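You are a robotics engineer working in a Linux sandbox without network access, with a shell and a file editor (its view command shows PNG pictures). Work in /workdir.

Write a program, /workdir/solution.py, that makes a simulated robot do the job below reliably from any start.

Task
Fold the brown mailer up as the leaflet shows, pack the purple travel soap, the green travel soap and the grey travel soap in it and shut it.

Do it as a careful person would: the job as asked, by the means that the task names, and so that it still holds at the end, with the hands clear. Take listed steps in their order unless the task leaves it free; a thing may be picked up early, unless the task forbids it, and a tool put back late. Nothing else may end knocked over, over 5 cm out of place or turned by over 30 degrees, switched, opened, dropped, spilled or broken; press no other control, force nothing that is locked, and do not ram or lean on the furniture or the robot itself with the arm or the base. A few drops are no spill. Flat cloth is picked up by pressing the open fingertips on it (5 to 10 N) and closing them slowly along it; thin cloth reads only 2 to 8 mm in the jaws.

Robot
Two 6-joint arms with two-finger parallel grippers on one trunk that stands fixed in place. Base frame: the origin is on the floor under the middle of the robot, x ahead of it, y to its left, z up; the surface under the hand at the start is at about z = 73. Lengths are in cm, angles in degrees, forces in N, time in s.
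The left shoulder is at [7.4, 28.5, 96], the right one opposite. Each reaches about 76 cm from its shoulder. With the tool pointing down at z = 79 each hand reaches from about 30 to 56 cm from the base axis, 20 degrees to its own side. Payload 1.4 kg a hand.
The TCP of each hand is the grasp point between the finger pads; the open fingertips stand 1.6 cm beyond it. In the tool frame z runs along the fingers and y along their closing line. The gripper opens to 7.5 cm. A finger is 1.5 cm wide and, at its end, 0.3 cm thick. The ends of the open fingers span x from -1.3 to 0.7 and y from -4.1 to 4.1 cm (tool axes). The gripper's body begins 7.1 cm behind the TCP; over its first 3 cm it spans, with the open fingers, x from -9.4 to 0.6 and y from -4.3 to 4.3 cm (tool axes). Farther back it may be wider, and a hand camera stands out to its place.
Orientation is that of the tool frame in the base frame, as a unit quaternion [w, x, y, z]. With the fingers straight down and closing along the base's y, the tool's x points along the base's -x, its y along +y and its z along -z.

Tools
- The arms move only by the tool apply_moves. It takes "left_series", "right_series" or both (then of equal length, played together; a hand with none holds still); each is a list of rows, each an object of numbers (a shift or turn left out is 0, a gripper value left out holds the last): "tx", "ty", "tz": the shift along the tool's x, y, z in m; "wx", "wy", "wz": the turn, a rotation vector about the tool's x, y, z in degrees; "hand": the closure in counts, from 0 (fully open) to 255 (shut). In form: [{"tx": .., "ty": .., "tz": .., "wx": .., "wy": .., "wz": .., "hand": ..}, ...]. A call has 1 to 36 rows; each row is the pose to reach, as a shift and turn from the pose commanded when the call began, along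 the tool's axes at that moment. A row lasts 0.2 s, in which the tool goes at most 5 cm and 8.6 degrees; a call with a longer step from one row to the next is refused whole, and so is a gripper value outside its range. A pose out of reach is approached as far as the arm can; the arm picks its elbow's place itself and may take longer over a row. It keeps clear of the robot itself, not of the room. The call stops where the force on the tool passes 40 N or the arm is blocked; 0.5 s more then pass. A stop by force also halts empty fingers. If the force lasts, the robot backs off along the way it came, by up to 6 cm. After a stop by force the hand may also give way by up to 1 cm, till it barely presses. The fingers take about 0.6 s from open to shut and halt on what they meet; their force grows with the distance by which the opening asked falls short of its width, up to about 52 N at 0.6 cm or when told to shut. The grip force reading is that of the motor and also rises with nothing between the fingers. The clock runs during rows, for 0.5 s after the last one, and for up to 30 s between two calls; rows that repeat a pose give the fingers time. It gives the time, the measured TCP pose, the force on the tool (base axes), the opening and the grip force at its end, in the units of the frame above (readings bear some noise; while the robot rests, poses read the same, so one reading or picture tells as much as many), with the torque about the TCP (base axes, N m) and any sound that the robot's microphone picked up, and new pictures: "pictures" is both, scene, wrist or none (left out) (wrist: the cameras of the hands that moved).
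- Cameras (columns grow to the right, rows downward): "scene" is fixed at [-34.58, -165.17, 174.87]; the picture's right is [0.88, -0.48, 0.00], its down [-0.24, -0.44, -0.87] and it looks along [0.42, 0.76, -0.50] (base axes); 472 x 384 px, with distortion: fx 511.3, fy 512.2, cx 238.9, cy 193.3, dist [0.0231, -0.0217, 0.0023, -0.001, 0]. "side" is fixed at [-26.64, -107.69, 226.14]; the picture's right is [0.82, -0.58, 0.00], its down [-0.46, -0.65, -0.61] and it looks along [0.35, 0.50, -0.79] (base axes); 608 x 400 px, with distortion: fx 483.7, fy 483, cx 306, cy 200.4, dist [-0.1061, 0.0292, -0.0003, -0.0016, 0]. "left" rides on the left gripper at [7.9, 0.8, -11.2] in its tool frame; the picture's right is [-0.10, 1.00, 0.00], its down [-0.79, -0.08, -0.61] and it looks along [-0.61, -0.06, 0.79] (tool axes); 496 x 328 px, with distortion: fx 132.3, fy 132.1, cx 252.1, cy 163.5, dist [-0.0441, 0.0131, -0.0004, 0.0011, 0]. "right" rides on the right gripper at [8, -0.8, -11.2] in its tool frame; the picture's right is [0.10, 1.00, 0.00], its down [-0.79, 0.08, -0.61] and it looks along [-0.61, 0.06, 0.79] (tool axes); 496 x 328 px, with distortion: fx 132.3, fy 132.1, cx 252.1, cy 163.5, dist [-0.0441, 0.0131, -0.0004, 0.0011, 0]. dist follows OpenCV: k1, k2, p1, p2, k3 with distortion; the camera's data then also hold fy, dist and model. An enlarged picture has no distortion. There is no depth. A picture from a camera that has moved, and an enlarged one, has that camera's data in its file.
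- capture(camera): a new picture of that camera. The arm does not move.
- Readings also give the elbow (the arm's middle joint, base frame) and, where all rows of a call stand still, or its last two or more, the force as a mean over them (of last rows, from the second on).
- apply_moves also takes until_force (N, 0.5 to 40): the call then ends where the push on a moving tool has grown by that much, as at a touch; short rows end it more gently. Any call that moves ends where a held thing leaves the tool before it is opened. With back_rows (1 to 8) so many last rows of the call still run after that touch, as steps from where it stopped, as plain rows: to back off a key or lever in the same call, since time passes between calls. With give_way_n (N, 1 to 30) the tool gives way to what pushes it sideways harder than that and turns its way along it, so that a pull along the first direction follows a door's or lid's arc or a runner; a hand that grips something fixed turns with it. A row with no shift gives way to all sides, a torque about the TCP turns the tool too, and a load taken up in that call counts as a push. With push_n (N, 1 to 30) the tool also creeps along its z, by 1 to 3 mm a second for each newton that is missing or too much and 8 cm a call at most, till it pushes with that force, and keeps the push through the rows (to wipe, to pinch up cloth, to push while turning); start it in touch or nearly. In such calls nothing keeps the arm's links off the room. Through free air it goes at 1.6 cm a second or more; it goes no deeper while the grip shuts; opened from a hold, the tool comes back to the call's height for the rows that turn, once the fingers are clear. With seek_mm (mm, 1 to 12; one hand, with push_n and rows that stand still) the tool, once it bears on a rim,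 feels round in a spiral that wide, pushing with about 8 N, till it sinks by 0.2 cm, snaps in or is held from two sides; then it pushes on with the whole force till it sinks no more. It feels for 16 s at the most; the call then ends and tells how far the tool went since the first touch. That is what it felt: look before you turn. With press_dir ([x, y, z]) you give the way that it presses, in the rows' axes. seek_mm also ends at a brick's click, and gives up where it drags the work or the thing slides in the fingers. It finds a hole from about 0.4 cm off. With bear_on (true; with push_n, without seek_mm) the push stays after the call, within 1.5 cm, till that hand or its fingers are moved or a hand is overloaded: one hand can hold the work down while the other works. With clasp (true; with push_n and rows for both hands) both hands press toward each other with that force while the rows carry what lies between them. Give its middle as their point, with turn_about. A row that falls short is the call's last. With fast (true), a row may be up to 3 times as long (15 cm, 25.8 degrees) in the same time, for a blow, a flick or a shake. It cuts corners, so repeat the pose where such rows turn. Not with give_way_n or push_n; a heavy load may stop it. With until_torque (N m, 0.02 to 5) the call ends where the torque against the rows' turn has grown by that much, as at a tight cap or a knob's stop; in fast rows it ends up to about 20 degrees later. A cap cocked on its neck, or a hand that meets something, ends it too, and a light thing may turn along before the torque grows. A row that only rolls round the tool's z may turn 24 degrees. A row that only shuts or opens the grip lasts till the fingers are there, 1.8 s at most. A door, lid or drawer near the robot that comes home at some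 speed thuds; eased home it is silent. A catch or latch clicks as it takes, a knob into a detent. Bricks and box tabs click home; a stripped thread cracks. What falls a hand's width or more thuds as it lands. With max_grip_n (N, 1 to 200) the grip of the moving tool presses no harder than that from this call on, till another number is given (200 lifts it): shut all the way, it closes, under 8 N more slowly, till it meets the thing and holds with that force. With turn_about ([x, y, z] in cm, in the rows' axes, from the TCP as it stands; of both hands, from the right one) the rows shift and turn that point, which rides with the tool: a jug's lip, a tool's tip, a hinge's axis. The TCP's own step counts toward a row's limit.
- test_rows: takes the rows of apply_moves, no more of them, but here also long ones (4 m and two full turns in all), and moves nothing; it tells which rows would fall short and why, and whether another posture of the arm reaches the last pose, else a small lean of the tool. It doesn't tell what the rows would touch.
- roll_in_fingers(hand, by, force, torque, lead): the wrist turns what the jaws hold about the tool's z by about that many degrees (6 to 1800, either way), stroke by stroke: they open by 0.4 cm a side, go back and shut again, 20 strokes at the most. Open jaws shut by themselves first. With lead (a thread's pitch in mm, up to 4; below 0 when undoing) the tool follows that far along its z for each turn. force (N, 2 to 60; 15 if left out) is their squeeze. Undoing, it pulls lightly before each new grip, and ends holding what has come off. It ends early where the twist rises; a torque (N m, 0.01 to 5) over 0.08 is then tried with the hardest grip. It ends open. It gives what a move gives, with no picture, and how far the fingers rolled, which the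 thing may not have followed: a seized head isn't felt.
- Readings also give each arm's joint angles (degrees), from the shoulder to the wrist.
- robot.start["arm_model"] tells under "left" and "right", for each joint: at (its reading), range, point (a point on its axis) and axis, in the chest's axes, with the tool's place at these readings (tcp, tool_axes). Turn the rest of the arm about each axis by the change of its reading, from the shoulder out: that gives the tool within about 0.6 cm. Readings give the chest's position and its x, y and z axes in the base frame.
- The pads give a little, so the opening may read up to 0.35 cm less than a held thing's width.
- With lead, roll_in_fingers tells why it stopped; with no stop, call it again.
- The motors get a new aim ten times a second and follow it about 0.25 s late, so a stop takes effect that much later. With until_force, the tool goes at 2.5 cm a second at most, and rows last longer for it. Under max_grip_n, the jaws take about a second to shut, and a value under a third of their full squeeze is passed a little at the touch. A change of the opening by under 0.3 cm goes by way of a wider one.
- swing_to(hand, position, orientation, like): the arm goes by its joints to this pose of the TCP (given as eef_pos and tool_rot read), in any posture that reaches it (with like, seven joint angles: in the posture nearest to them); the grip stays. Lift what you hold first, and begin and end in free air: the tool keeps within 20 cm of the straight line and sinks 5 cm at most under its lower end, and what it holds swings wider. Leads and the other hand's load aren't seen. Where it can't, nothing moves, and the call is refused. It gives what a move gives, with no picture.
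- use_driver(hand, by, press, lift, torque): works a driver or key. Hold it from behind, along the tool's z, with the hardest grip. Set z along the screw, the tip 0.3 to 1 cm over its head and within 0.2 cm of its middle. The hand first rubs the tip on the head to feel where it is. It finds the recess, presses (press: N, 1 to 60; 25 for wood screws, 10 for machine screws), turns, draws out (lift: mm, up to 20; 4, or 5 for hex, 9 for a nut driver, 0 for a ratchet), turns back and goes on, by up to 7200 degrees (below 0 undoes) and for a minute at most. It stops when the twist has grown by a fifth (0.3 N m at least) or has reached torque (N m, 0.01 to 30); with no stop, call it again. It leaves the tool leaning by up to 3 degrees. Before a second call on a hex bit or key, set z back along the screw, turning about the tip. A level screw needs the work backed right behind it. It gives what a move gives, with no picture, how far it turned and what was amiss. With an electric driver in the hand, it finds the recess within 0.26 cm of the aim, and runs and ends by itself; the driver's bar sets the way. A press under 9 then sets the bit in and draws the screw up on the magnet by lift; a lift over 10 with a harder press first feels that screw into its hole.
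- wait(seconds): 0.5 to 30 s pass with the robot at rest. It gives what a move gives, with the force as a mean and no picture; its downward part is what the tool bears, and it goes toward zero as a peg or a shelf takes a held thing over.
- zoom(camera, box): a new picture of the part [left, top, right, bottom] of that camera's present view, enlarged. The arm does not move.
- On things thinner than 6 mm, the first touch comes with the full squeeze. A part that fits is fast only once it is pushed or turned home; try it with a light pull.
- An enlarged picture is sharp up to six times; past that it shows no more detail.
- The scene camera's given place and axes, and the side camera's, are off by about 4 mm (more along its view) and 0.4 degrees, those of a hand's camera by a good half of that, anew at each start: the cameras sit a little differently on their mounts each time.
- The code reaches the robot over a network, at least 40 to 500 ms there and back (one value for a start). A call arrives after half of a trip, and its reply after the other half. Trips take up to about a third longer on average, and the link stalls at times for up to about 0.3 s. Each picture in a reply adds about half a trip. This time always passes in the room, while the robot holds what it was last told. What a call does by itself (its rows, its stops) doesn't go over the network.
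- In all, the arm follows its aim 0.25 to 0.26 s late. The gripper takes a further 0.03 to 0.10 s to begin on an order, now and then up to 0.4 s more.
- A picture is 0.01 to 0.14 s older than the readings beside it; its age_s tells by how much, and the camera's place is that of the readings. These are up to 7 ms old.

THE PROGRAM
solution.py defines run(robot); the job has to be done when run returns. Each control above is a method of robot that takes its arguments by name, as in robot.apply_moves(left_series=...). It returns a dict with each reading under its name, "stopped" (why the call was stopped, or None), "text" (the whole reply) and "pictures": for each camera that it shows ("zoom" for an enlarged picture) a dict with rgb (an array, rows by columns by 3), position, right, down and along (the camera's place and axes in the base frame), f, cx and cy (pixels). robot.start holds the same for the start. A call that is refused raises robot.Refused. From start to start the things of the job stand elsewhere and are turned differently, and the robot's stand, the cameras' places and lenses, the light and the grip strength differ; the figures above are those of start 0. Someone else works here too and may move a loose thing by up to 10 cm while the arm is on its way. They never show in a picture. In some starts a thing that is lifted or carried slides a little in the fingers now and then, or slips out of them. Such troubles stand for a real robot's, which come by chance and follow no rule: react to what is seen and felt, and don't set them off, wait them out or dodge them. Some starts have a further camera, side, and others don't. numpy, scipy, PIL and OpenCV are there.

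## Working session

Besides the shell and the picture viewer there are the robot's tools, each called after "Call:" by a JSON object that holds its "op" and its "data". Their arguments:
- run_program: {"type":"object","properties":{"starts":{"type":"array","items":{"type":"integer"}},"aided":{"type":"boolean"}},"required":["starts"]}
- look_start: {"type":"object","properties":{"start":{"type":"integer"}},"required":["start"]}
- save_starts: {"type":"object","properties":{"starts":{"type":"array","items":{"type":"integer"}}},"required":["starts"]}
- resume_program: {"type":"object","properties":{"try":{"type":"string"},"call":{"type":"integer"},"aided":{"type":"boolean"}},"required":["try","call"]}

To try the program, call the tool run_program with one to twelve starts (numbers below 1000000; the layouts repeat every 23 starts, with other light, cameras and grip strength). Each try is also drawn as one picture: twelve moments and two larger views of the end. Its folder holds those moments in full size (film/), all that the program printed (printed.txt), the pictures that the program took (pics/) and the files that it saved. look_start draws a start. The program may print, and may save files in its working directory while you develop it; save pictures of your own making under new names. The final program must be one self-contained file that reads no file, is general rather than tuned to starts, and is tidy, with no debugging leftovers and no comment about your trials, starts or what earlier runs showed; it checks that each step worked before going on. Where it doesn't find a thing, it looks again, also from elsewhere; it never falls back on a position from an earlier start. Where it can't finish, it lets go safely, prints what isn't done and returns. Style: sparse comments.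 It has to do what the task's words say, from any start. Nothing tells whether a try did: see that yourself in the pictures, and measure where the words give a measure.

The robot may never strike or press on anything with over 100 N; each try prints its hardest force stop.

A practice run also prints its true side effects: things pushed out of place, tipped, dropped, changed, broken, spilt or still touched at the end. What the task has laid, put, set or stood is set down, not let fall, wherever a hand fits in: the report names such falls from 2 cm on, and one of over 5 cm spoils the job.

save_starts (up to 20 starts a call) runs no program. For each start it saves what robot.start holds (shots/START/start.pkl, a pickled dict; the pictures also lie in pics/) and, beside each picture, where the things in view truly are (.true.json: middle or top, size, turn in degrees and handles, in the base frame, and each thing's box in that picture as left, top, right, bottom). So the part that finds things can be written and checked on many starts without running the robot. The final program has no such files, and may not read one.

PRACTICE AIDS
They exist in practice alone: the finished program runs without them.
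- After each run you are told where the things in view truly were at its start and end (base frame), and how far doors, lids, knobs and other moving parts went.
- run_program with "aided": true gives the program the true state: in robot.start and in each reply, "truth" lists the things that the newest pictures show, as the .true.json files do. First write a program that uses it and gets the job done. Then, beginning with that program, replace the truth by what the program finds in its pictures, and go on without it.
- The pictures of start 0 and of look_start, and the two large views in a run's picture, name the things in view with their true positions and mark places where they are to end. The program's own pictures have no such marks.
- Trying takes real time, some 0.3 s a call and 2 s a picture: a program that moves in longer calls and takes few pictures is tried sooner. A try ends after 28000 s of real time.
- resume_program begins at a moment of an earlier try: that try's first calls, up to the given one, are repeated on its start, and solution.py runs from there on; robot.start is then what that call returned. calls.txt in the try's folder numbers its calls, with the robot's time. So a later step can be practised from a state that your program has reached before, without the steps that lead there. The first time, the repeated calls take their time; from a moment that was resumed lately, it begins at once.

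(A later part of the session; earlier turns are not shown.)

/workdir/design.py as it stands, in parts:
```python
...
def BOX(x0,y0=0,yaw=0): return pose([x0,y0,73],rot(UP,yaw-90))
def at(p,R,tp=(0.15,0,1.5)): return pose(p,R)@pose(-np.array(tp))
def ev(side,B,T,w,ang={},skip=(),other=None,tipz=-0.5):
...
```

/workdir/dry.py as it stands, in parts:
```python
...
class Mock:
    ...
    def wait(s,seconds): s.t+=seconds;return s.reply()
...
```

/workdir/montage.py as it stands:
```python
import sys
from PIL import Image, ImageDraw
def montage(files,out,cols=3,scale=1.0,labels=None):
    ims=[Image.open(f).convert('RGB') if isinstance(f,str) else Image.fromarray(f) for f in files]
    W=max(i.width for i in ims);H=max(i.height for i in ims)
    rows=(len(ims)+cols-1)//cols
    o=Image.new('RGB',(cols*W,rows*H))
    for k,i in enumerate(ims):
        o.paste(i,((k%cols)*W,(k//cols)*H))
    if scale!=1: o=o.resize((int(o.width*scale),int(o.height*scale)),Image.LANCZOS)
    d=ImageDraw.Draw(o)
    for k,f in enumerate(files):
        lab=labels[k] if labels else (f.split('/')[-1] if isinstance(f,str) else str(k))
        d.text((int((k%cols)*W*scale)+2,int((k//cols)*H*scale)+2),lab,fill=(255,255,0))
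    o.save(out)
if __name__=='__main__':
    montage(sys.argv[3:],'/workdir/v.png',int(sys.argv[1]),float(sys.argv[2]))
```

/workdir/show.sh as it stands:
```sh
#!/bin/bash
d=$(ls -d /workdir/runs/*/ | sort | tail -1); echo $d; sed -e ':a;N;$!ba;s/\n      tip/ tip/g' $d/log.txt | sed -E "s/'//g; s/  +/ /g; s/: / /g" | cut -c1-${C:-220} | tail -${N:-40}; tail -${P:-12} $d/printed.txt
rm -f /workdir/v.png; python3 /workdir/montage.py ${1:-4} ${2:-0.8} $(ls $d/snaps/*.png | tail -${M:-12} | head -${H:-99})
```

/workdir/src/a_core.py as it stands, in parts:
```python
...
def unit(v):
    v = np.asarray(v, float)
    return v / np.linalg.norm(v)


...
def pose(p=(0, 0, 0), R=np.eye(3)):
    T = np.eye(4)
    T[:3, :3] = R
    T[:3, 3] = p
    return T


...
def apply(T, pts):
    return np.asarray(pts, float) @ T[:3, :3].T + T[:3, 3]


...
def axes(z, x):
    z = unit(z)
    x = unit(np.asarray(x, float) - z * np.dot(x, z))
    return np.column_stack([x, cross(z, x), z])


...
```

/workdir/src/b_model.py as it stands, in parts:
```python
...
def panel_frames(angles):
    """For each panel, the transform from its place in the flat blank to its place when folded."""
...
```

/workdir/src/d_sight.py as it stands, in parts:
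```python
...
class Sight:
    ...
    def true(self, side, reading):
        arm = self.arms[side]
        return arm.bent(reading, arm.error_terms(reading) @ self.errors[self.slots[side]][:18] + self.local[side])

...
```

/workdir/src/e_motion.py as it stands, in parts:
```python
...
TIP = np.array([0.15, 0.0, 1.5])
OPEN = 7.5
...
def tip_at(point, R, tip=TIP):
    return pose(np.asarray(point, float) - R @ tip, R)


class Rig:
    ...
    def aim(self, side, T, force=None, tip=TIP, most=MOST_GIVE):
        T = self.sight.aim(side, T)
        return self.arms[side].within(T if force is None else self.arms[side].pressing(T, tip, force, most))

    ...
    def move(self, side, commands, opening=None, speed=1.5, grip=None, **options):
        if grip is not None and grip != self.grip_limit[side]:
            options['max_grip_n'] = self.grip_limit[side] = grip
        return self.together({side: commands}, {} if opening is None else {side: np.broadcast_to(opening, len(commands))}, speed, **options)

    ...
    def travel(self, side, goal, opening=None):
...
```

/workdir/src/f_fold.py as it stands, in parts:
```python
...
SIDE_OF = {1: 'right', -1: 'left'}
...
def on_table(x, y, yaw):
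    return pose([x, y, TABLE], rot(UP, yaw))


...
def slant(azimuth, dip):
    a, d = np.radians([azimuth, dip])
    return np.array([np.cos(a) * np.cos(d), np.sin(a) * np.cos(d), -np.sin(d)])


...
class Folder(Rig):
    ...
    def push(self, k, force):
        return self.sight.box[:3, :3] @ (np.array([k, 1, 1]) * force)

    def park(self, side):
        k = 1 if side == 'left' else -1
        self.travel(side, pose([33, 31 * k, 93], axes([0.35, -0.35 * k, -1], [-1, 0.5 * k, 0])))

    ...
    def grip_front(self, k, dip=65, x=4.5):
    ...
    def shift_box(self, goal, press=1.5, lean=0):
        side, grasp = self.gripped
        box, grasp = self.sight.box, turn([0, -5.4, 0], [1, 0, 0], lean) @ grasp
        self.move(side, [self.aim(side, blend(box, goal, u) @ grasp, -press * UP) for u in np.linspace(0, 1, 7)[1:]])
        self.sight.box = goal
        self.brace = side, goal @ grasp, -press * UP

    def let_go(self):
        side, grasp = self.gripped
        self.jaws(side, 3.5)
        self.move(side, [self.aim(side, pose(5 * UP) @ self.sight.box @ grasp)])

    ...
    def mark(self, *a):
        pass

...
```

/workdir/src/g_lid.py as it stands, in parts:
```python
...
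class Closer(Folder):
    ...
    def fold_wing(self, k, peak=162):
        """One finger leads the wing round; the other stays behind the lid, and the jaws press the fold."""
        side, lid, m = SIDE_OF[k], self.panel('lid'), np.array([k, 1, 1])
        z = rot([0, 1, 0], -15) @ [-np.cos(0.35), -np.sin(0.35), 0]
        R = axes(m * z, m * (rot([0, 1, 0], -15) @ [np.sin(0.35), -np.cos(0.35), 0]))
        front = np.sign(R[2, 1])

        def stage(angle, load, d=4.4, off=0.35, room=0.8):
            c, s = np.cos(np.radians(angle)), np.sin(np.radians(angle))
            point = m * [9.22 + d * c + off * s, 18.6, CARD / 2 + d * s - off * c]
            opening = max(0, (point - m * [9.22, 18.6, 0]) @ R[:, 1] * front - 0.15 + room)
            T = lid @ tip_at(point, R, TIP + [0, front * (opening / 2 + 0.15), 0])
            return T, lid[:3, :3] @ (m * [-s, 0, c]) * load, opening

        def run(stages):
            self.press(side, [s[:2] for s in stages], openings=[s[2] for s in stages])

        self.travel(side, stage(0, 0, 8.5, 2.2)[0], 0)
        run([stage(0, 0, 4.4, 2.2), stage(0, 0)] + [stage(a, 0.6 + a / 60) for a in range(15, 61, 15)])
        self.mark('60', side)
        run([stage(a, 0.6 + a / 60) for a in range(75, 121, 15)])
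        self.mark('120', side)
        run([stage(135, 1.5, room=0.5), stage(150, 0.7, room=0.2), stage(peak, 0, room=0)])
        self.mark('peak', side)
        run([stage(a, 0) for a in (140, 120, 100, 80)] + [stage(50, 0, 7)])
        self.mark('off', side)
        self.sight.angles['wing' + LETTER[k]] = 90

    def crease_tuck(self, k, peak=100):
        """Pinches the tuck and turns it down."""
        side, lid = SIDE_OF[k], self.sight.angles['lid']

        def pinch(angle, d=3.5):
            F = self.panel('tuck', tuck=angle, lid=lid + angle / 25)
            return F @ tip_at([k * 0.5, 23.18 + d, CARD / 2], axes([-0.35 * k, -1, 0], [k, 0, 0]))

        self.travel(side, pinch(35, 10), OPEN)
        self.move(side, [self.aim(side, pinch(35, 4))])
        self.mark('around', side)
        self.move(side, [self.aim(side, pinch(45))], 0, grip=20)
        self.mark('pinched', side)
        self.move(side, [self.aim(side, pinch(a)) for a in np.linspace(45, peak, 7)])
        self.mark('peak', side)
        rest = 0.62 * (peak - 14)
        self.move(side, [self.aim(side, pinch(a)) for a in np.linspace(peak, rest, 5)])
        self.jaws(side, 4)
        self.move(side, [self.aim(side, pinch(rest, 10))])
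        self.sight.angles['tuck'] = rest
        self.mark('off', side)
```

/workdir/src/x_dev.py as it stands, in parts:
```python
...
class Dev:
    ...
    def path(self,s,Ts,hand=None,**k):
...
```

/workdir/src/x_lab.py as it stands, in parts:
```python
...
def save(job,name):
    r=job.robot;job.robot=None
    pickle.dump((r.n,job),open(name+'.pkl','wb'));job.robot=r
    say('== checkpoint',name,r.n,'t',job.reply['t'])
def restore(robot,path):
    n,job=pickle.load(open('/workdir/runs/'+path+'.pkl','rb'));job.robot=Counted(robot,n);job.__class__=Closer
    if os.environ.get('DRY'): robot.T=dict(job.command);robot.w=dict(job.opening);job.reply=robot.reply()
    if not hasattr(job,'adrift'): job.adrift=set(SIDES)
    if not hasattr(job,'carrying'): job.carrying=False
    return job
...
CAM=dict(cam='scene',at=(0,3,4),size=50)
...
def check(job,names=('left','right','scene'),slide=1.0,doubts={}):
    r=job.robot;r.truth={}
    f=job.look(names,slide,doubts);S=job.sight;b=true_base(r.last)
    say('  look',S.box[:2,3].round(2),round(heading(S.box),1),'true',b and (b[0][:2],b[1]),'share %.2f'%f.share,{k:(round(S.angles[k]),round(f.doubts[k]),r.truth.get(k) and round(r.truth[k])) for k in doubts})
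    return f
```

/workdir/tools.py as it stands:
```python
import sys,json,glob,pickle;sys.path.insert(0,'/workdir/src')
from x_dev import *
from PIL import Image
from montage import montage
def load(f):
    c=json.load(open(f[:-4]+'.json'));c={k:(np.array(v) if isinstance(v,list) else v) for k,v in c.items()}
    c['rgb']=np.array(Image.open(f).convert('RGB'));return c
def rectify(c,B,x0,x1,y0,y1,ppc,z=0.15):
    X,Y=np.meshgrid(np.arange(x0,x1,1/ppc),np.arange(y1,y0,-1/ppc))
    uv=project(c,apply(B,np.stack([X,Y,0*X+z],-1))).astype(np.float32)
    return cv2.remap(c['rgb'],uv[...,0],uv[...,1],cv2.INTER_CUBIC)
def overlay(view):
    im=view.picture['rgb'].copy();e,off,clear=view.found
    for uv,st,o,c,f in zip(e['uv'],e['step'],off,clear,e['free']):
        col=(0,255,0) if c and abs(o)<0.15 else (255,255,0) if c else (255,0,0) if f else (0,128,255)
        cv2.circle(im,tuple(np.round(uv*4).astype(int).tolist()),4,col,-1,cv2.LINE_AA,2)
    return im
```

View /workdir/v.png

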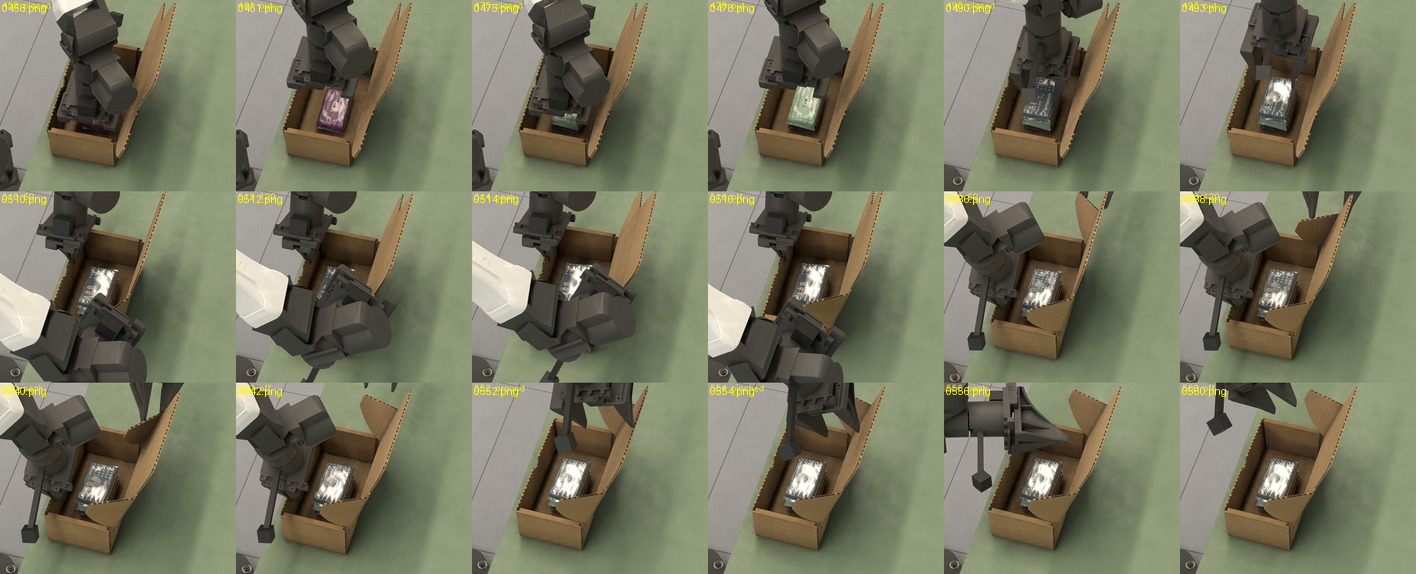

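```bash
cd /workdir; python3 - <<'E'
p='src/g_lid.py';s=open(p).read()
s=s.replace("""        run([stage(a, 0.6 + a / 60) for a in range(75, 121, 15)])
        self.mark('120', side)
        run([stage(135, 1.5, room=0.5), stage(150, 0.7, room=0.2), stage(peak, 0, room=0)])
""","""        run([stage(a, 0.6 + a / 60) for a in range(75, 106, 15)] + [stage(120, 2.6, 5), stage(135, 2.6, 5.5)])
        self.mark('135', side)
        run([(T, self.push(k, [-2, 0, 0]), w) for T, _, w in (stage(150, 0, 5.2, 0.15, 0.3), stage(peak, 0, 5, 0.15, 0))])
""")
s=s.replace("run([stage(a, 0) for a in (140, 120, 100, 80)]","run([stage(a, 0, 5) for a in (140, 120, 100, 80)]")
s=s.replace("""        def pinch(angle, d=3.5):""","""        def pinch(angle, d=3.5, behind=0):""").replace("23.18 + d, CARD / 2]","23.18 + d, CARD / 2 - behind]")
s=s.replace("pinch(35, 10), OPEN","pinch(30, 9, 2), OPEN").replace("pinch(35, 4))","pinch(30, 3.5, 2))").replace("[self.aim(side, pinch(45))], 0, grip=20)","[self.aim(side, pinch(30, 3.5, b)) for b in (1, 0)], [3, 0], 0.3, 20)").replace("np.linspace(45, peak, 7)","np.linspace(30, peak, 8)")
s+='''
    def shut_lid(self, k):
        """Leads lid and tuck down between the open jaws till the tuck is behind the front wall."""
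        side, back = SIDE_OF[k], self.sight.angles['back']

        def ridge(rise, tuck, lift=0, free=0, a=2.5, b=4.3):
            angles = {**self.sight.angles, 'lid': 180 - back - rise, 'tuck': tuck}
            F = panel_frames(angles)
            front, rear = apply(F['tuck'], [0, 23.18 + b, -lift]), apply(F['lid'], [0, 23.18 - a, -lift - free])
            line = unit(rear - front)
            dip = min(np.degrees(np.arctan2(line[1], line[2])), 75)
            R = axes(slant(90, dip), [k, 0, 0])
            up = np.sign(R[1, 1])
            opening = min(OPEN, (rear - front) @ R[:, 1] * up)
            return self.sight.box @ tip_at(front, R, TIP - [0, up * opening / 2, 0]), opening

        def run(stages, force=0):
            self.move(side, [self.aim(side, T, -force * UP) for T, _ in stages], [w for _, w in stages], 1.0, 200)
            self.mark(str(len(stages)), side)

        rise, tuck = 180 - back - self.sight.angles['lid'], self.sight.angles['tuck']
        self.travel(side, ridge(rise, tuck, 3, 9)[0], OPEN)
        run([ridge(r, t, 0, 9) for r, t in zip(np.linspace(rise, 60, 6), np.linspace(tuck, tuck + 12, 6))])
        run([ridge(52, 75, 0, 2), ridge(48, 90, 0, 0.5), ridge(47, 102), ridge(46, 112)])
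        run([ridge(r, 112) for r in (40, 35, 30, 26)], 1)
        self.state = ridge
'''
open(p,'w').write(s)
E
cat > solution.py <<'E'
import sys
sys.path.insert(0,'/workdir/src')
from x_lab import *
DRY=os.environ.get('DRY')
CAM.update(cam='scene',at=(0,3,11),size=44,keys=['front','back','lid','tuck','wingL','wingR'])
W={'back':5,'lid':5,'front':3}
def run(robot):
    j=restore(robot,'076_start14/packed');S=j.sight
    j.grip_front(-1);j.shift_box(on_table(41,0,-90),5);check(j,doubts=W)
    j.fold_wing(1);j.park('right');j.let_go();j.park('left');check(j,doubts={**W,'wingR':10})
    j.grip_front(1);j.shift_box(on_table(41,0,-90),5);check(j,doubts=W)
    j.fold_wing(-1);j.park('left');j.let_go();check(j,doubts={**W,'wingR':5,'wingL':10})
    save(j,'wings')
    j.crease_tuck(1);check(j,doubts={**W,'tuck':10})
    save(j,'tuck')
    j.shut_lid(1);del j.state
    save(j,'entered')
E
python3 dry.py 14
```

```text
== checkpoint wings 548 t 55.3
robot time 55 cpu 2Traceback (most recent call last):
  File "/workdir/dry.py", line 52, in <module>
    try: runpy.run_path('/workdir/solution.py')['run'](m)
         ~~~~~~~~~~~~~~~~~~~~~~~~~~~~~~~~~~~~~~~~~~~~~^^^
  File "/workdir/solution.py", line 14, in run
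    j.crease_tuck(1);check(j,doubts={**W,'tuck':10})
    ~~~~~~~~~~~~~^^^
  File "/workdir/src/g_lid.py", line 75, in crease_tuck
    self.travel(side, pinch(30, 9, 2), OPEN)
    ~~~~~~~~~~~^^^^^^^^^^^^^^^^^^^^^^^^^^^^^
  File "/workdir/src/e_motion.py", line 198, in travel
    way = self.route(side, goal, self.width(side))
  File "/workdir/src/e_motion.py", line 150, in route
    raise Trouble('the %s hand cannot reach its place' % side)
e_motion.Trouble: the right hand cannot reach its place
```

```bash
cd /workdir; cat > g10.py <<'E'
from design import *
SH=dict(front=89,back=84,lid=-12,outerR=90,outerL=90,topR=87,topL=87,innerR=93,innerL=93,ear_fR=90,ear_fL=90,ear_bR=90,ear_bL=90,wingR=92,wingL=92)
def P(ang,d,beh,sk,cam,x):
    F=panel_frames(ang)['tuck']
    return F@at([x,23.18+d,.15-beh],axes([-sk,-1,0],[cam,0,0]))
for x0,sk,cam in itertools.product((38,42),(0.35,0.7,1.0,1.5),(1,-1)):
    out=[]
    for th,d,beh,w in ((20,8,1,7.5),(30,8,2,7.5),(40,8,2.8,7.5),(30,3.5,2,7.5),(30,3.5,0,.3),(70,3.5,0,.3),(100,3.5,0,.3),(112,3.5,0,.3),(55,10,0,4)):
        ang={**SH,'tuck':th}
        o=ev('right',BOX(x0,0),P(ang,d,beh,sk,cam,2),w,ang,skip=('tuck!',))
        out.append('%.0f/%.1f'%(o['joint']*5,min(v for k,v in o.items() if k!='joint')))
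    print(x0,sk,cam,*out)
E
python3 g10.py
```

```text
38 0.35 1 -10/8.1 5/7.9 21/7.7 11/3.6 18/3.1 53/3.1 14/3.0 -13/1.9 57/9.6
38 0.35 -1 4/8.1 3/7.8 3/7.6 4/3.6 3/3.1 8/2.9 5/-0.2 -21/-0.6 1/8.7
38 0.7 1 4/8.0 19/7.7 35/7.6 26/3.5 33/3.0 44/3.0 6/2.9 -18/2.4 60/9.5
38 0.7 -1 6/7.9 6/7.3 7/6.8 7/3.1 6/2.9 12/1.7 3/-0.8 -18/-1.1 6/6.6
38 1.0 1 14/8.0 28/7.7 44/7.5 34/3.5 42/3.0 40/3.0 2/2.0 -19/1.4 54/9.5
38 1.0 -1 6/6.3 7/5.8 7/5.4 7/1.8 6/1.9 14/0.9 4/-0.9 -14/-1.0 8/5.2
38 1.5 1 25/7.9 38/7.6 45/7.5 41/3.4 41/2.9 37/2.9 0/0.6 -18/-0.1 49/9.2
38 1.5 -1 4/4.6 5/4.1 7/3.7 6/0.4 5/0.4 14/-0.1 7/-1.0 -8/-1.1 8/3.7
42 0.35 1 -22/8.1 -6/7.9 10/7.7 -1/3.6 6/3.1 54/3.1 18/3.0 -8/2.8 48/9.6
42 0.35 -1 -8/8.1 5/7.8 5/7.6 6/3.6 5/3.1 10/2.9 10/-0.2 -14/-0.6 4/8.7
42 0.7 1 -8/8.0 7/7.7 24/7.6 13/3.5 20/3.0 50/3.0 10/2.9 -12/2.6 57/9.5
42 0.7 -1 8/7.9 8/7.3 8/6.8 8/3.1 7/2.9 14/1.7 9/-0.8 -10/-1.1 8/6.6
42 1.0 1 0/8.0 15/7.7 31/7.5 21/3.5 28/3.0 48/3.0 8/2.0 -12/1.4 55/9.5
42 1.0 -1 8/6.3 8/5.8 9/5.4 9/1.8 8/1.9 15/0.9 11/-0.9 -6/-1.0 10/5.2
42 1.5 1 10/7.9 24/7.6 39/7.5 29/3.4 37/2.9 46/2.9 7/0.6 -11/-0.1 51/9.2
42 1.5 -1 6/4.6 7/4.1 8/3.7 7/0.4 7/0.4 15/-0.1 14/-1.0 -1/-1.1 10/3.7
```

```bash
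cd /workdir; sed -i 's/axes(\[-0.35 \* k, -1, 0\]/axes([-0.8 * k, -1, 0]/; s/tip_at(\[k \* 0.5, 23.18/tip_at([k * 2, 23.18/; s/tuck=angle, lid=lid + angle \/ 25/tuck=angle/; s/side, lid = SIDE_OF\[k\], self.sight.angles\[.lid.\]/side = SIDE_OF[k]/; s/pinch(30, 9, 2)/pinch(30, 8, 2)/' src/g_lid.py; python3 dry.py 14
```

```text
== checkpoint wings 548 t 55.3
== checkpoint tuck 563 t 70.9
robot time 71 cpu 3Traceback (most recent call last):
  File "/workdir/dry.py", line 52, in <module>
    try: runpy.run_path('/workdir/solution.py')['run'](m)
         ~~~~~~~~~~~~~~~~~~~~~~~~~~~~~~~~~~~~~~~~~~~~~^^^
  File "/workdir/solution.py", line 16, in run
    j.shut_lid(1);del j.state
    ~~~~~~~~~~^^^
  File "/workdir/src/g_lid.py", line 109, in shut_lid
    self.travel(side, ridge(rise, tuck, 3, 9)[0], OPEN)
    ~~~~~~~~~~~^^^^^^^^^^^^^^^^^^^^^^^^^^^^^^^^^^^^^^^^
  File "/workdir/src/e_motion.py", line 198, in travel
    way = self.route(side, goal, self.width(side))
  File "/workdir/src/e_motion.py", line 150, in route
    raise Trouble('the %s hand cannot reach its place' % side)
e_motion.Trouble: the right hand cannot reach its place
```

```bash
cd /workdir; python3 - <<'E'
p='src/g_lid.py';s=open(p).read()
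s=s.replace("line[2])), 75)","line[2])), np.interp(rise, [55, 108], [78, 52]))")
s=s.replace("R = axes(slant(90, dip), [k, 0, 0])","R = axes(slant(90, dip) - [0.5 * k, 0, 0], [k, 0, 0])")
s=s.replace("ridge(rise, tuck, 3, 9)[0]","ridge(rise, tuck, 2, 9)[0]")
open(p,'w').write(s)
E
python3 dry.py 14
```

```text
== checkpoint wings 548 t 55.3
== checkpoint tuck 563 t 70.9
== checkpoint entered 571 t 80.6
robot time 81 cpu 3
```

Call:
{"op": "resume_program", "data": {"try": "076_start14", "call": 497, "aided": true}}

```text
start 14: the program ran to its end; ended at 901 s after 74 calls; force stops 0; side effects: parcel lid is still touched; parcel flap is still touched; picture: runs/077_start14/film.png
truly, at the start (base frame, cm): brown mailer middle [46.9, -2.9, 73.1], turned -85.0 degrees; travel soap middle [42.4, 25.9, 73.9], turned 11.0 degrees; brown mailer inside top [47.3, -2.8, 73.3], turned -85.0 degrees; travel soap middle [54.5, 37.3, 73.9], turned 102.0 degrees; travel soap middle [49.8, -45.8, 73.9], turned -98.0 degrees; brown mailer left front ear middle [36.9, 8.7, 73.1], turned to -0.0 degrees (shut 90.0, open 0.0); brown mailer left wall top middle [45.2, 15.0, 73.1], turned to 0.0 degrees (shut 90.0, open 0.0); brown mailer left inner wall middle [44.9, 19.0, 73.1], turned to 0.0 degrees (shut 90.0, open 0.0); brown mailer left outer wall middle [45.6, 11.1, 73.1], turned to -0.0 degrees (shut 90.0, open 0.0); brown mailer front wall middle [37.9, -3.7, 73.1], turned to -0.0 degrees (shut 90.0, open 0.0); brown mailer right front ear middle [39.1, -16.0, 73.1], turned to -0.0 degrees (shut 90.0, open 0.0); brown mailer left back ear middle [54.6, 10.3, 73.1], turned to 0.0 degrees (shut 90.0, open 0.0); brown mailer right outer wall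 middle [48.1, -16.8, 73.1], turned to -0.0 degrees (shut 90.0, open 0.0); brown mailer right wall top middle [48.5, -20.8, 73.1], turned to 0.0 degrees (shut 90.0, open 0.0); brown mailer right inner wall middle [48.8, -24.7, 73.1], turned to 0.0 degrees (shut 90.0, open 0.0); brown mailer back wall middle [55.9, -2.0, 73.1], turned to -0.0 degrees (shut 90.0, open 0.0)
truly, at the end (base frame, cm): brown mailer middle [44.1, 0.7, 73.1], turned -91.0 degrees; travel soap middle [44.1, 0.6, 74.2], turned -91.0 degrees; travel soap middle [44.0, 0.3, 76.0], turned -91.0 degrees; travel soap middle [43.8, 0.5, 77.8], turned 89.0 degrees; brown mailer tuck flap middle [40.6, 0.8, 83.4], turned to 121.1 degrees (shut 90.0, open 0.0); brown mailer lid middle [45.1, 0.7, 83.6], turned to 52.1 degrees (shut 90.0, open 0.0); brown mailer front wall middle [38.6, 0.8, 76.8], turned to 89.1 degrees (shut 90.0, open 0.0); brown mailer right lid wing middle [43.4, -8.6, 81.4], turned to 88.6 degrees (shut 90.0, open 0.0); brown mailer left lid wing middle [43.8, 10.0, 81.4], turned to 88.6 degrees (shut 90.0, open 0.0); brown mailer right wall top middle [43.8, -9.3, 80.5], turned to 86.5 degrees (shut 90.0, open 0.0); brown mailer left wall top middle [44.3, 10.7, 80.5], turned to 80.1 degrees (shut 90.0, open 0.0); brown mailer back wall middle [49.4, 0.6, 76.8], turned to 91.0 degrees (shut 90.0, open 0.0); brown mailer right front ear middle [40.8, -9.3, 76.7], turned to 89.5 degrees (shut 90.0, open 0.0); brown mailer right inner wall middle [43.9, -9.0, 76.9], turned to 92.9 degrees (shut 90.0, open 0.0); brown mailer left front ear middle [41.3, 10.8, 76.7], turned to 89.5 degrees (shut 90.0, open 0.0); brown mailer left inner wall middle [44.3, 10.3, 77.0], turned to 99.2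 degrees (shut 90.0, open 0.0)
truly, parts that move: brown mailer left front ear turns from 90 (shut) to 0 (open) degrees: -0 at the start, -0 to 89.5 on the way, 89.5 at the end; brown mailer left wall top turns from 90 (shut) to 0 (open) degrees: 0 at the start, 0 to 80.6 on the way, 80.1 at the end; brown mailer left inner wall turns from 90 (shut) to 0 (open) degrees: 0 at the start, 0 to 99.8 on the way, 99.2 at the end; brown mailer left outer wall turns from 90 (shut) to 0 (open) degrees: -0 at the start, -0 to 90 on the way, 89.7 at the end; brown mailer front wall turns from 90 (shut) to 0 (open) degrees: -0 at the start, -0 to 89.2 on the way, 89.1 at the end; brown mailer right front ear turns from 90 (shut) to 0 (open) degrees: -0 at the start, -0 to 89.5 on the way, 89.5 at the end; brown mailer left back ear turns from 90 (shut) to 0 (open) degrees: 0 at the start, 0 to 89.5 on the way, 89.5 at the end; brown mailer right outer wall turns from 90 (shut) to 0 (open) degrees: -0 at the start, -0 to 89.8 on the way, 89.6 at the end
```

```bash
cd /workdir; N=70 M=12 C=170 ./show.sh 6 0.5
```

```text
/workdir/runs/077_start14/
 look [41.24 -0.58] -90.5 true ([41.1, -0.6], -91.0) share 0.93 {back (84, 1, 83), lid (-13, 1, -12), front (89, 0, 89)}
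# 510 60 ([41.1, -0.4], 73.2, -90.0, 0) {wingR 43, front 89, back 83, lid -6} tip [12.63 6.48 13.03] F [-2.8 -0.2 -0.1] w 3.65
# 512 135 ([41.2, -0.4], 73.2, -90.0, 0) {wingR 133, front 89, lid -11, tuck -1, back 84} tip [ 6.78 7.46 13.39] F [-3. 1.3 -0.7] w 5.74
# 514 peak ([41.3, -0.2], 73.2, -89.0, 0) {wingR 157, front 89, lid -12, tuck -1, back 84} tip [ 5.04 7.65 13.43] F [-3.1 0.6 -1.2] w 2.83
# 516 off ([41.3, -0.2], 73.1, -90.0, 0) {front 89, wingR 80, back 84, lid -12} tip [14.4 5.18 13.59] F [ 1.2 -0.2 0.8] w 4.51
 look [41.41 -0.19] -89.7 true ([41.2, -0.2], -90.0) share 0.94 {back (85, 1, None), lid (-13, 1, -12), front (89, 0, 89), wingR (82, 4, 80)}
 look [41.28 -0.21] -89.5 true ([41.3, -0.1], -90.0) share 0.94 {back (84, 0, 84), lid (-12, 1, -12), front (89, 0, 89)}
# 536 60 ([41.3, -0.2], 73.2, -90.0, 0) {wingL 42, front 89, back 84} tip [-12.8 6.53 13.12] F [ 3. -0.7 0.3] w 3.65
# 538 135 ([41.3, -0.2], 73.1, -91.0, 0) {wingL 140, front 89, lid -13, tuck -1, back 85} tip [-6.69 7.69 13.61] F [ 2.4 0.7 -0.5] w 5.74
# 540 peak ([41.3, -0.2], 73.1, -91.0, 0) {wingL 162, front 89, lid -13, tuck -1, back 84} tip [-4.9 7.66 13.4 ] F [ 2.6 0.7 -0.1] w 2.83
# 542 off ([41.3, -0.2], 73.1, -91.0, 0) {front 89, wingL 83, back 84} tip [-14.47 5.14 13.53] F [-1.3 -0.4 1.4] w 4.56
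 look [41.34 -0.33] -90.7 true ([41.3, -0.2], -91.0) share 0.96 {back (84, 1, 84), lid (-12, 1, -13), front (89, 0, 89), wingR (81, 4, 80), wingL (85, 1, None)}
== checkpoint wings 548 t 869.7
# 552 around ([41.3, -0.2], 73.1, -91.0, 0) {tuck -1, lid -13, wingR 80, wingL 83, back 84} tip [ 1.92 10.47 21.56] F [-0.4 0.5 -0.7] w 7.49
# 554 pinched ([41.3, -0.2], 73.1, -91.0, 0) {lid -8, wingR 80, wingL 83, back 84} tip [ 2.03 9.12 20.98] F [-0. -0.1 -0.7] w 3.41
# 556 peak ([43.6, 0.5], 73.1, -91.0, 0) {tuck 92, lid -6, wingR 80, wingL 83, back 85, front 89} tip [ 1.61 6.01 18.61] F [ 1.1 -1.1 0.2] w 0.24
# 560 off ([43.5, 0.4], 73.1, -91.0, 0) {tuck 46, wingR 80, lid -9, wingL 83, back 85, front 89} tip [ 2.06 3.56 24.97] F [ 1.6 -1.6 1.6] w 4.03
 look [43.49 0.35] -91.1 true ([43.5, 0.4], -91.0) share 0.95 {back (85, 1, 85), lid (-9, 1, -9), front (89, 0, 89), tuck (46, 1, 46)}
== checkpoint tuck 563 t 888.1
# 567 6 ([43.5, 0.4], 73.1, -91.0, 0) {tuck 70, lid 16, wingR 80, wingL 83, back 90, front 89} tip [-0.25 1.28 19.08] F [-0.7 -0.4 -2.6] w 7.49
# 569 4 ([43.5, 0.5], 73.2, -91.0, 0) {tuck 125, lid 23, wingR 85, wingL 86, front 89, back 91} tip [-0.49 0.15 14.35] F [-1.3 0.7 -4. ] w 4.44
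# 571 4 ([44.1, 0.7], 73.1, -91.0, 0) {tuck 121, lid 52, front 89, wingR 89, wingL 89, back 91} tip [-0.67 -1.96 10.83] F [-0.2 1. -3.4] w 4.42
== checkpoint entered 571 t 901.3
```

View /workdir/v.png

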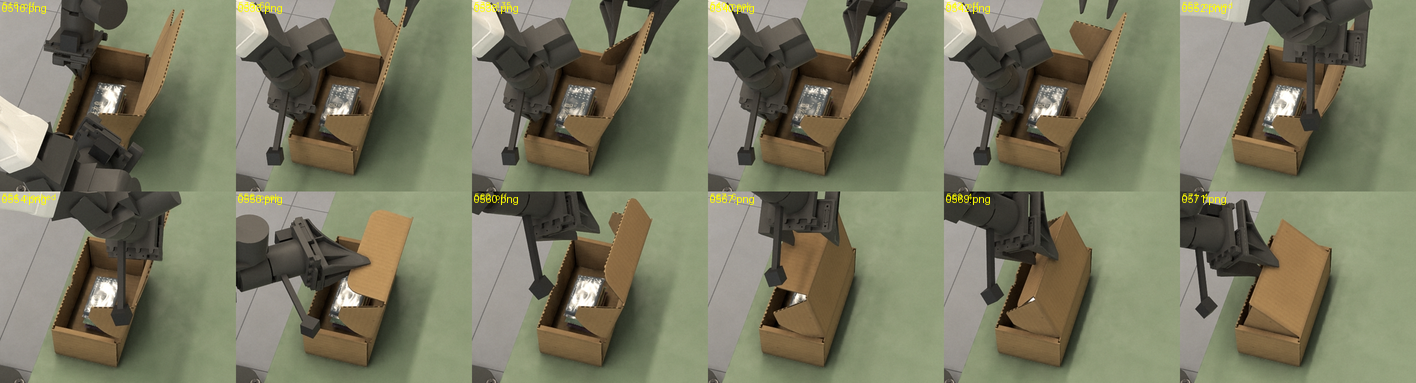

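```bash
cd /workdir; cat > solution.py <<'E'
import sys
sys.path.insert(0,'/workdir/src')
from x_lab import *
DRY=os.environ.get('DRY')
CAM.update(cam='scene',at=(0,0,6),size=32,keys=['front','back','lid','tuck','wingL','wingR'])
W={'back':5,'lid':5,'front':3}
def run(robot):
    j=restore(robot,'077_start14/entered');S=j.sight;k=1;side='right'
    S.box=on_table(44.1,0.7,-91);S.angles.update(back=91,lid=52,tuck=121,wingR=89,wingL=89)
    def ridge(rise,tuck,w=None,a=2.5,b=3.5):
        F=panel_frames({**S.angles,'lid':89-rise,'tuck':tuck})
        front,rear=apply(F['tuck'],[0,23.18+b,0]),apply(F['lid'],[0,23.18-a,0])
        R=axes(slant(90,45)-[.5,0,0],[1,0,0]);up=np.sign(R[1,1])
        w=w or (rear-front)@R[:,1]*up
        return S.box@tip_at(rear,R,TIP+[0,up*w/2,0]),w
    def run(st,f):
        j.move(side,[j.aim(side,T,-f*UP) for T,_ in st],[w for _,w in st],1.0);j.mark('f%d'%f,side)
    run([ridge(32,115),ridge(26,112)],4)
    run([ridge(24,110,5.5)],4)
    run([ridge(r,100,7.5) for r in (24,18,12,6,0)],5)
    run([ridge(0,100,7.5)],10)
    j.wait(3)
    run([ridge(0,100,7.5)],0)
    j.move(side,[pose(6*UP)@j.command[side]]);j.mark('off');j.park(side);j.wait(20);j.mark('later')
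E
python3 dry.py 14
```

```text
robot time 35 cpu 0
```

Call:
{"op": "resume_program", "data": {"try": "077_start14", "call": 571, "aided": true}}

```text
start 14: the program ran to its end; ended at 943 s after 16 calls; force stops 0; side effects: none; picture: runs/078_start14/film.png
truly, at the start (base frame, cm): brown mailer middle [46.9, -2.9, 73.1], turned -85.0 degrees; travel soap middle [42.4, 25.9, 73.9], turned 11.0 degrees; brown mailer inside top [47.3, -2.8, 73.3], turned -85.0 degrees; travel soap middle [54.5, 37.3, 73.9], turned 102.0 degrees; travel soap middle [49.8, -45.8, 73.9], turned -98.0 degrees; brown mailer left front ear middle [36.9, 8.7, 73.1], turned to -0.0 degrees (shut 90.0, open 0.0); brown mailer left wall top middle [45.2, 15.0, 73.1], turned to 0.0 degrees (shut 90.0, open 0.0); brown mailer left inner wall middle [44.9, 19.0, 73.1], turned to 0.0 degrees (shut 90.0, open 0.0); brown mailer left outer wall middle [45.6, 11.1, 73.1], turned to -0.0 degrees (shut 90.0, open 0.0); brown mailer front wall middle [37.9, -3.7, 73.1], turned to -0.0 degrees (shut 90.0, open 0.0); brown mailer right front ear middle [39.1, -16.0, 73.1], turned to -0.0 degrees (shut 90.0, open 0.0); brown mailer left back ear middle [54.6, 10.3, 73.1], turned to 0.0 degrees (shut 90.0, open 0.0); brown mailer right outer wall middle [48.1, -16.8, 73.1], turned to -0.0 degrees (shut 90.0, open 0.0); brown mailer right wall top middle [48.5, -20.8, 73.1], turned to 0.0 degrees (shut 90.0, open 0.0); brown mailer right inner wall middle [48.8, -24.7, 73.1], turned to 0.0 degrees (shut 90.0, open 0.0); brown mailer back wall middle [55.9, -2.0, 73.1], turned to -0.0 degrees (shut 90.0, open 0.0)
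truly, at the end (base frame, cm): brown mailer middle [43.8, 0.5, 73.1], turned -91.0 degrees; travel soap middle [43.9, 0.4, 74.2], turned -91.0 degrees; travel soap middle [43.7, 0.1, 76.0], turned -91.0 degrees; travel soap middle [43.6, 0.4, 77.8], turned 89.0 degrees; brown mailer left wall top middle [44.0, 10.5, 80.5], turned to 80.1 degrees (shut 90.0, open 0.0); brown mailer right wall top middle [43.7, -9.6, 80.5], turned to 86.5 degrees (shut 90.0, open 0.0); brown mailer left front ear middle [41.0, 10.5, 76.7], turned to 89.5 degrees (shut 90.0, open 0.0); brown mailer left outer wall middle [44.0, 10.8, 76.8], turned to 89.7 degrees (shut 90.0, open 0.0); brown mailer left inner wall middle [44.0, 10.1, 77.0], turned to 99.3 degrees (shut 90.0, open 0.0); brown mailer left lid wing middle [44.2, 9.7, 77.5], turned to 89.2 degrees (shut 90.0, open 0.0); brown mailer right outer wall middle [43.7, -9.9, 76.8], turned to 89.6 degrees (shut 90.0, open 0.0); brown mailer right inner wall middle [43.7, -9.2, 76.9], turned to 92.9 degrees (shut 90.0, open 0.0); brown mailer right lid wing middle [43.9, -8.8, 77.5], turned to 89.2 degrees (shut 90.0, open 0.0); brown mailer lid middle [43.9, 0.5, 80.2], turned to 91.5 degrees (shut 90.0, open 0.0); brown mailer front wall middle [38.4, 0.5, 76.8], turned to 89.0 degrees (shut 90.0, open 0.0); brown mailer tuck flap middle [38.7, 0.5, 76.7], turned to 88.2 degrees (shut 90.0, open 0.0)
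truly, parts that move: brown mailer left front ear turns from 90 (shut) to 0 (open) degrees: -0 at the start, -0 to 89.5 on the way, 89.5 at the end; brown mailer left wall top turns from 90 (shut) to 0 (open) degrees: 0 at the start, 0 to 80.5 on the way, 80.1 at the end; brown mailer left inner wall turns from 90 (shut) to 0 (open) degrees: 0 at the start, 0 to 99.3 on the way, 99.3 at the end; brown mailer left outer wall turns from 90 (shut) to 0 (open) degrees: -0 at the start, -0 to 89.7 on the way, 89.7 at the end; brown mailer front wall turns from 90 (shut) to 0 (open) degrees: -0 at the start, -0 to 89.2 on the way, 89 at the end; brown mailer right front ear turns from 90 (shut) to 0 (open) degrees: -0 at the start, -0 to -0 on the way, -0 at the end; brown mailer left back ear turns from 90 (shut) to 0 (open) degrees: 0 at the start, 0 to 89.5 on the way, 89.5 at the end; brown mailer right outer wall turns from 90 (shut) to 0 (open) degrees: -0 at the start, -0 to 89.6 on the way, 89.6 at the end
```

```bash
cd /workdir; N=70 M=12 C=170 ./show.sh 4 0.7
```

```text
/workdir/runs/078_start14/
# 573 f4 ([44.1, 0.7], 73.1, -91.0, 0) {tuck 106, lid 70, front 89, wingR 89, wingL 89, back 91} tip [-0.12 -3.75 9.08] F [ 1. -0.1 -2.9] w 3.7
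# 575 f4 ([44.1, 0.6], 73.1, -91.0, 0) {tuck 105, lid 68, front 89, wingR 89, wingL 89, back 91} tip [-0.09 -4.13 8.64] F [ 1.3 -1.1 -1.5] w 5.54
# 577 f5 ([43.8, 0.5], 73.1, -91.0, 0) {front 89, tuck 88, lid 92, wingR 89, back 91, wingL 89} tip [ 0.27 -5.45 4.82] F [ 0.8 -1.2 -2.9] w 7.49
# 579 f10 ([43.8, 0.5], 73.1, -91.0, 0) {front 89, tuck 88, lid 92, wingR 89, back 91, wingL 89} tip [ 0.33 -5.6 4.63] F [ 0.3 -0.4 -9.2] w 7.49
# 582 f0 ([43.8, 0.5], 73.1, -91.0, 0) {front 89, tuck 88, lid 92, wingR 89, back 91, wingL 89} tip [ 0.2 -5.37 5.01] F [-0.5 0.5 -0.8] w 7.46
# 584 off ([43.8, 0.5], 73.1, -91.0, 0) {lid 92, front 89, tuck 88, wingR 89, wingL 89, back 91}
# 587 later ([43.8, 0.5], 73.1, -91.0, 0) {wingL 89, wingR 89, lid 92}
```

View /workdir/v.png

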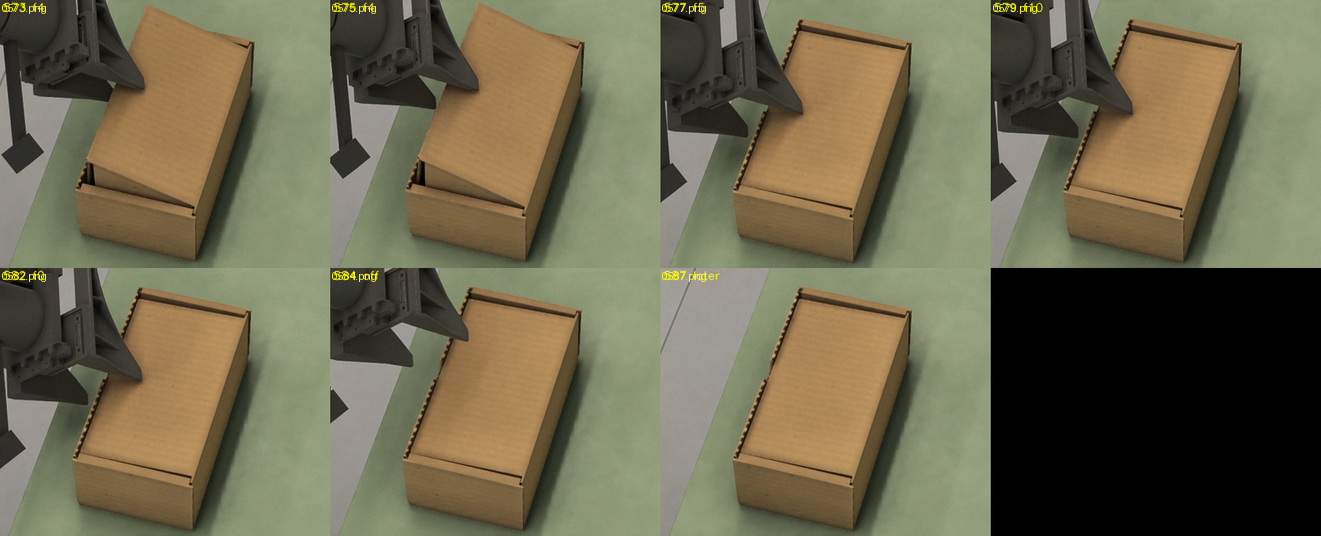

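```bash
cd /workdir; for r in 071 076 077 078; do stat -c '%y %n' runs/${r}_start14/solution.py runs/${r}_start14/film.png | cut -c12-19,36-; done; cat src/c_vis0.py; cat tools.py; python3 lay.py; python3 -c "
import json;d=json.load(open('shots/0/pics/000_side.true.json'));print([t for t in d['things'] if 'soap' in t['name']][:2]);print(d.keys())"
```

```text
22:09:48 runs/071_start14/solution.py
00:00:00 runs/071_start14/film.png
00:02:30 runs/076_start14/solution.py
00:00:00 runs/076_start14/film.png
00:08:15 runs/077_start14/solution.py
00:00:00 runs/077_start14/film.png
00:11:50 runs/078_start14/solution.py
00:00:00 runs/078_start14/film.png
from b_model import *
from x_dev import project
from scipy.ndimage import map_coordinates, gaussian_filter
def flat_outline(step=0.6):
    P=[];N=[]
    for name,(_,_,_,poly) in PANELS.items():
        for a,b in zip(poly,np.roll(poly,-1,0)):
            L=np.linalg.norm(b-a);n=np.array([(b-a)[1],-(b-a)[0]])/L
            k=max(1,int(L/step))
            for s in (np.arange(k)+.5)/k:
                p=a+s*(b-a)
                if not any(inside(q[3],p+n*d,0.1) for q in PANELS.values() for d in (0.4,0.8)):
                    P.append([*p,0.2]);N.append([*n,0])
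    return np.array(P),np.array(N)
OP,ON=flat_outline()
def cam_pose(c): 
    R=np.column_stack([c['right'],c['down'],c['along']]);u,_,v=np.linalg.svd(R)
    return pose(c['position'],u@v)
def with_pose(c,T):
    d=dict(c);d['position']=T[:3,3];d['right'],d['down'],d['along']=T[:3,:3].T;return d
def delta(x): return pose(x[:3],Rot.from_rotvec(x[3:6],degrees=True).as_matrix())
def fit_cam(c,B,debug=False):
    im=gaussian_filter(c['rgb'].astype(float),(0.8,0.8,0));S=im.sum(2)+15
    ch=(im[...,0]-im[...,1])/S
    T0=cam_pose(c);x=np.zeros(6);P=apply(B,OP);Q=apply(B,OP+0.1*ON)
    h,w=ch.shape
    for rad in (30,20,12,6,4,3):
        cc=with_pose(c,T0@delta(x));uv=project(cc,P);
        t=project(cc,apply(B,OP+0.1*np.cross(ON,UP)))-uv;n=np.column_stack([t[:,1],-t[:,0]]);n/=np.linalg.norm(n,axis=1)[:,None]
        n*=np.sign(np.sum(n*(project(cc,Q)-uv),1))[:,None]
        s=np.arange(-rad-3,rad+3.1,0.5)
        pts=uv[:,None]+s[None,:,None]*n[:,None]
        v=map_coordinates(ch,[pts[...,1],pts[...,0]],order=1,cval=np.nan)
        g=v[:,:-4]-v[:,4:];g=np.nan_to_num(g);sc=s[2:-2]
        lo=np.nan_to_num(v[:,12:]);hi=np.nan_to_num(v[:,:-12])
        g=g[:,4:-4];sc=sc[4:-4]
        g=np.where((hi>0.05)&(lo<-0.012),g,0)
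        k=g.argmax(1);ok=(g.max(1)>0.02)&((P-cc['position'])@cc['along']>2)
        if ok.sum()<20: return None,ok.sum(),9
        wg=np.clip(g-0.5*g.max(1)[:,None],0,None)*(abs(sc[None]-sc[k][:,None])<2.6)
        off=(wg*sc).sum(1)/(wg.sum(1)+1e-9)
        tgt=uv+off[:,None]*n
        f=lambda x:np.r_[np.sum((project(with_pose(c,T0@delta(x)),P[ok])-tgt[ok])*n[ok],1),x[:3]*0.3,x[3:]*0.1]
        r=least_squares(f,x,loss='soft_l1' if rad>10 else 'cauchy',f_scale=max(rad/6,0.6));x=r.x
    res=r.fun[:-6]
    if debug:
        return T0@delta(x),ok,res,tgt,n
    return T0@delta(x),ok.sum(),np.median(abs(res))
def true_box(things):
    A=[];Bp=[]
    m=[t for t in things if t['name']=='brown mailer'][0]
    B=pose([*m['centre'][:2],73.0],rot(UP,m['yaw']))
    ref={'front wall':(0,-9.04),'back wall':(0,9.04),'lid':(0,17.93),'':(0,0)}
    for s,k in (('left',-1),('right',1)):
        ref.update({s+' outer wall':(k*14.0,0),s+' wall top':(k*17.98,0),s+' inner wall':(k*21.9,0),s+' front ear':(k*12.4,-8.91),s+' back ear':(k*12.4,8.91)})
    for t in things:
        n=t['name'][13:]
        if t['name'].startswith('brown mailer') and n in ref and abs(t.get('now',0))<2 and t['centre'][2]<73.3: A.append([*ref[n],0]);Bp.append(t['centre'][:2])
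    if len(A)<3: return B
    f=lambda x:(apply(pose([x[0],x[1],73],rot(UP,x[2])),A)[:,:2]-Bp).ravel()
    x=least_squares(f,[*m['centre'][:2],m['yaw']]).x
    return pose([x[0],x[1],73],rot(UP,x[2]))
import sys,json,glob,pickle;sys.path.insert(0,'/workdir/src')
from x_dev import *
from PIL import Image
from montage import montage
def load(f):
    c=json.load(open(f[:-4]+'.json'));c={k:(np.array(v) if isinstance(v,list) else v) for k,v in c.items()}
    c['rgb']=np.array(Image.open(f).convert('RGB'));return c
def rectify(c,B,x0,x1,y0,y1,ppc,z=0.15):
    X,Y=np.meshgrid(np.arange(x0,x1,1/ppc),np.arange(y1,y0,-1/ppc))
    uv=project(c,apply(B,np.stack([X,Y,0*X+z],-1))).astype(np.float32)
    return cv2.remap(c['rgb'],uv[...,0],uv[...,1],cv2.INTER_CUBIC)
def overlay(view):
    im=view.picture['rgb'].copy();e,off,clear=view.found
    for uv,st,o,c,f in zip(e['uv'],e['step'],off,clear,e['free']):
        col=(0,255,0) if c and abs(o)<0.15 else (255,255,0) if c else (255,0,0) if f else (0,128,255)
        cv2.circle(im,tuple(np.round(uv*4).astype(int).tolist()),4,col,-1,cv2.LINE_AA,2)
    return im
[{'name': 'travel soap', 'centre': [26.4, 22.5, 73.9], 'size': [9.1, 5.0, 1.8], 'yaw': 124.0, 'tilt': 0, 'foot_top_z': [73.0, 74.8], 'box': [219, 157, 238, 170]}, {'name': 'travel soap', 'centre': [52.2, 17.6, 73.9], 'size': [9.1, 5.0, 1.8], 'yaw': -81.0, 'tilt': 0, 'foot_top_z': [73.0, 74.8]}]
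dict_keys(['time_s', 'things'])
```

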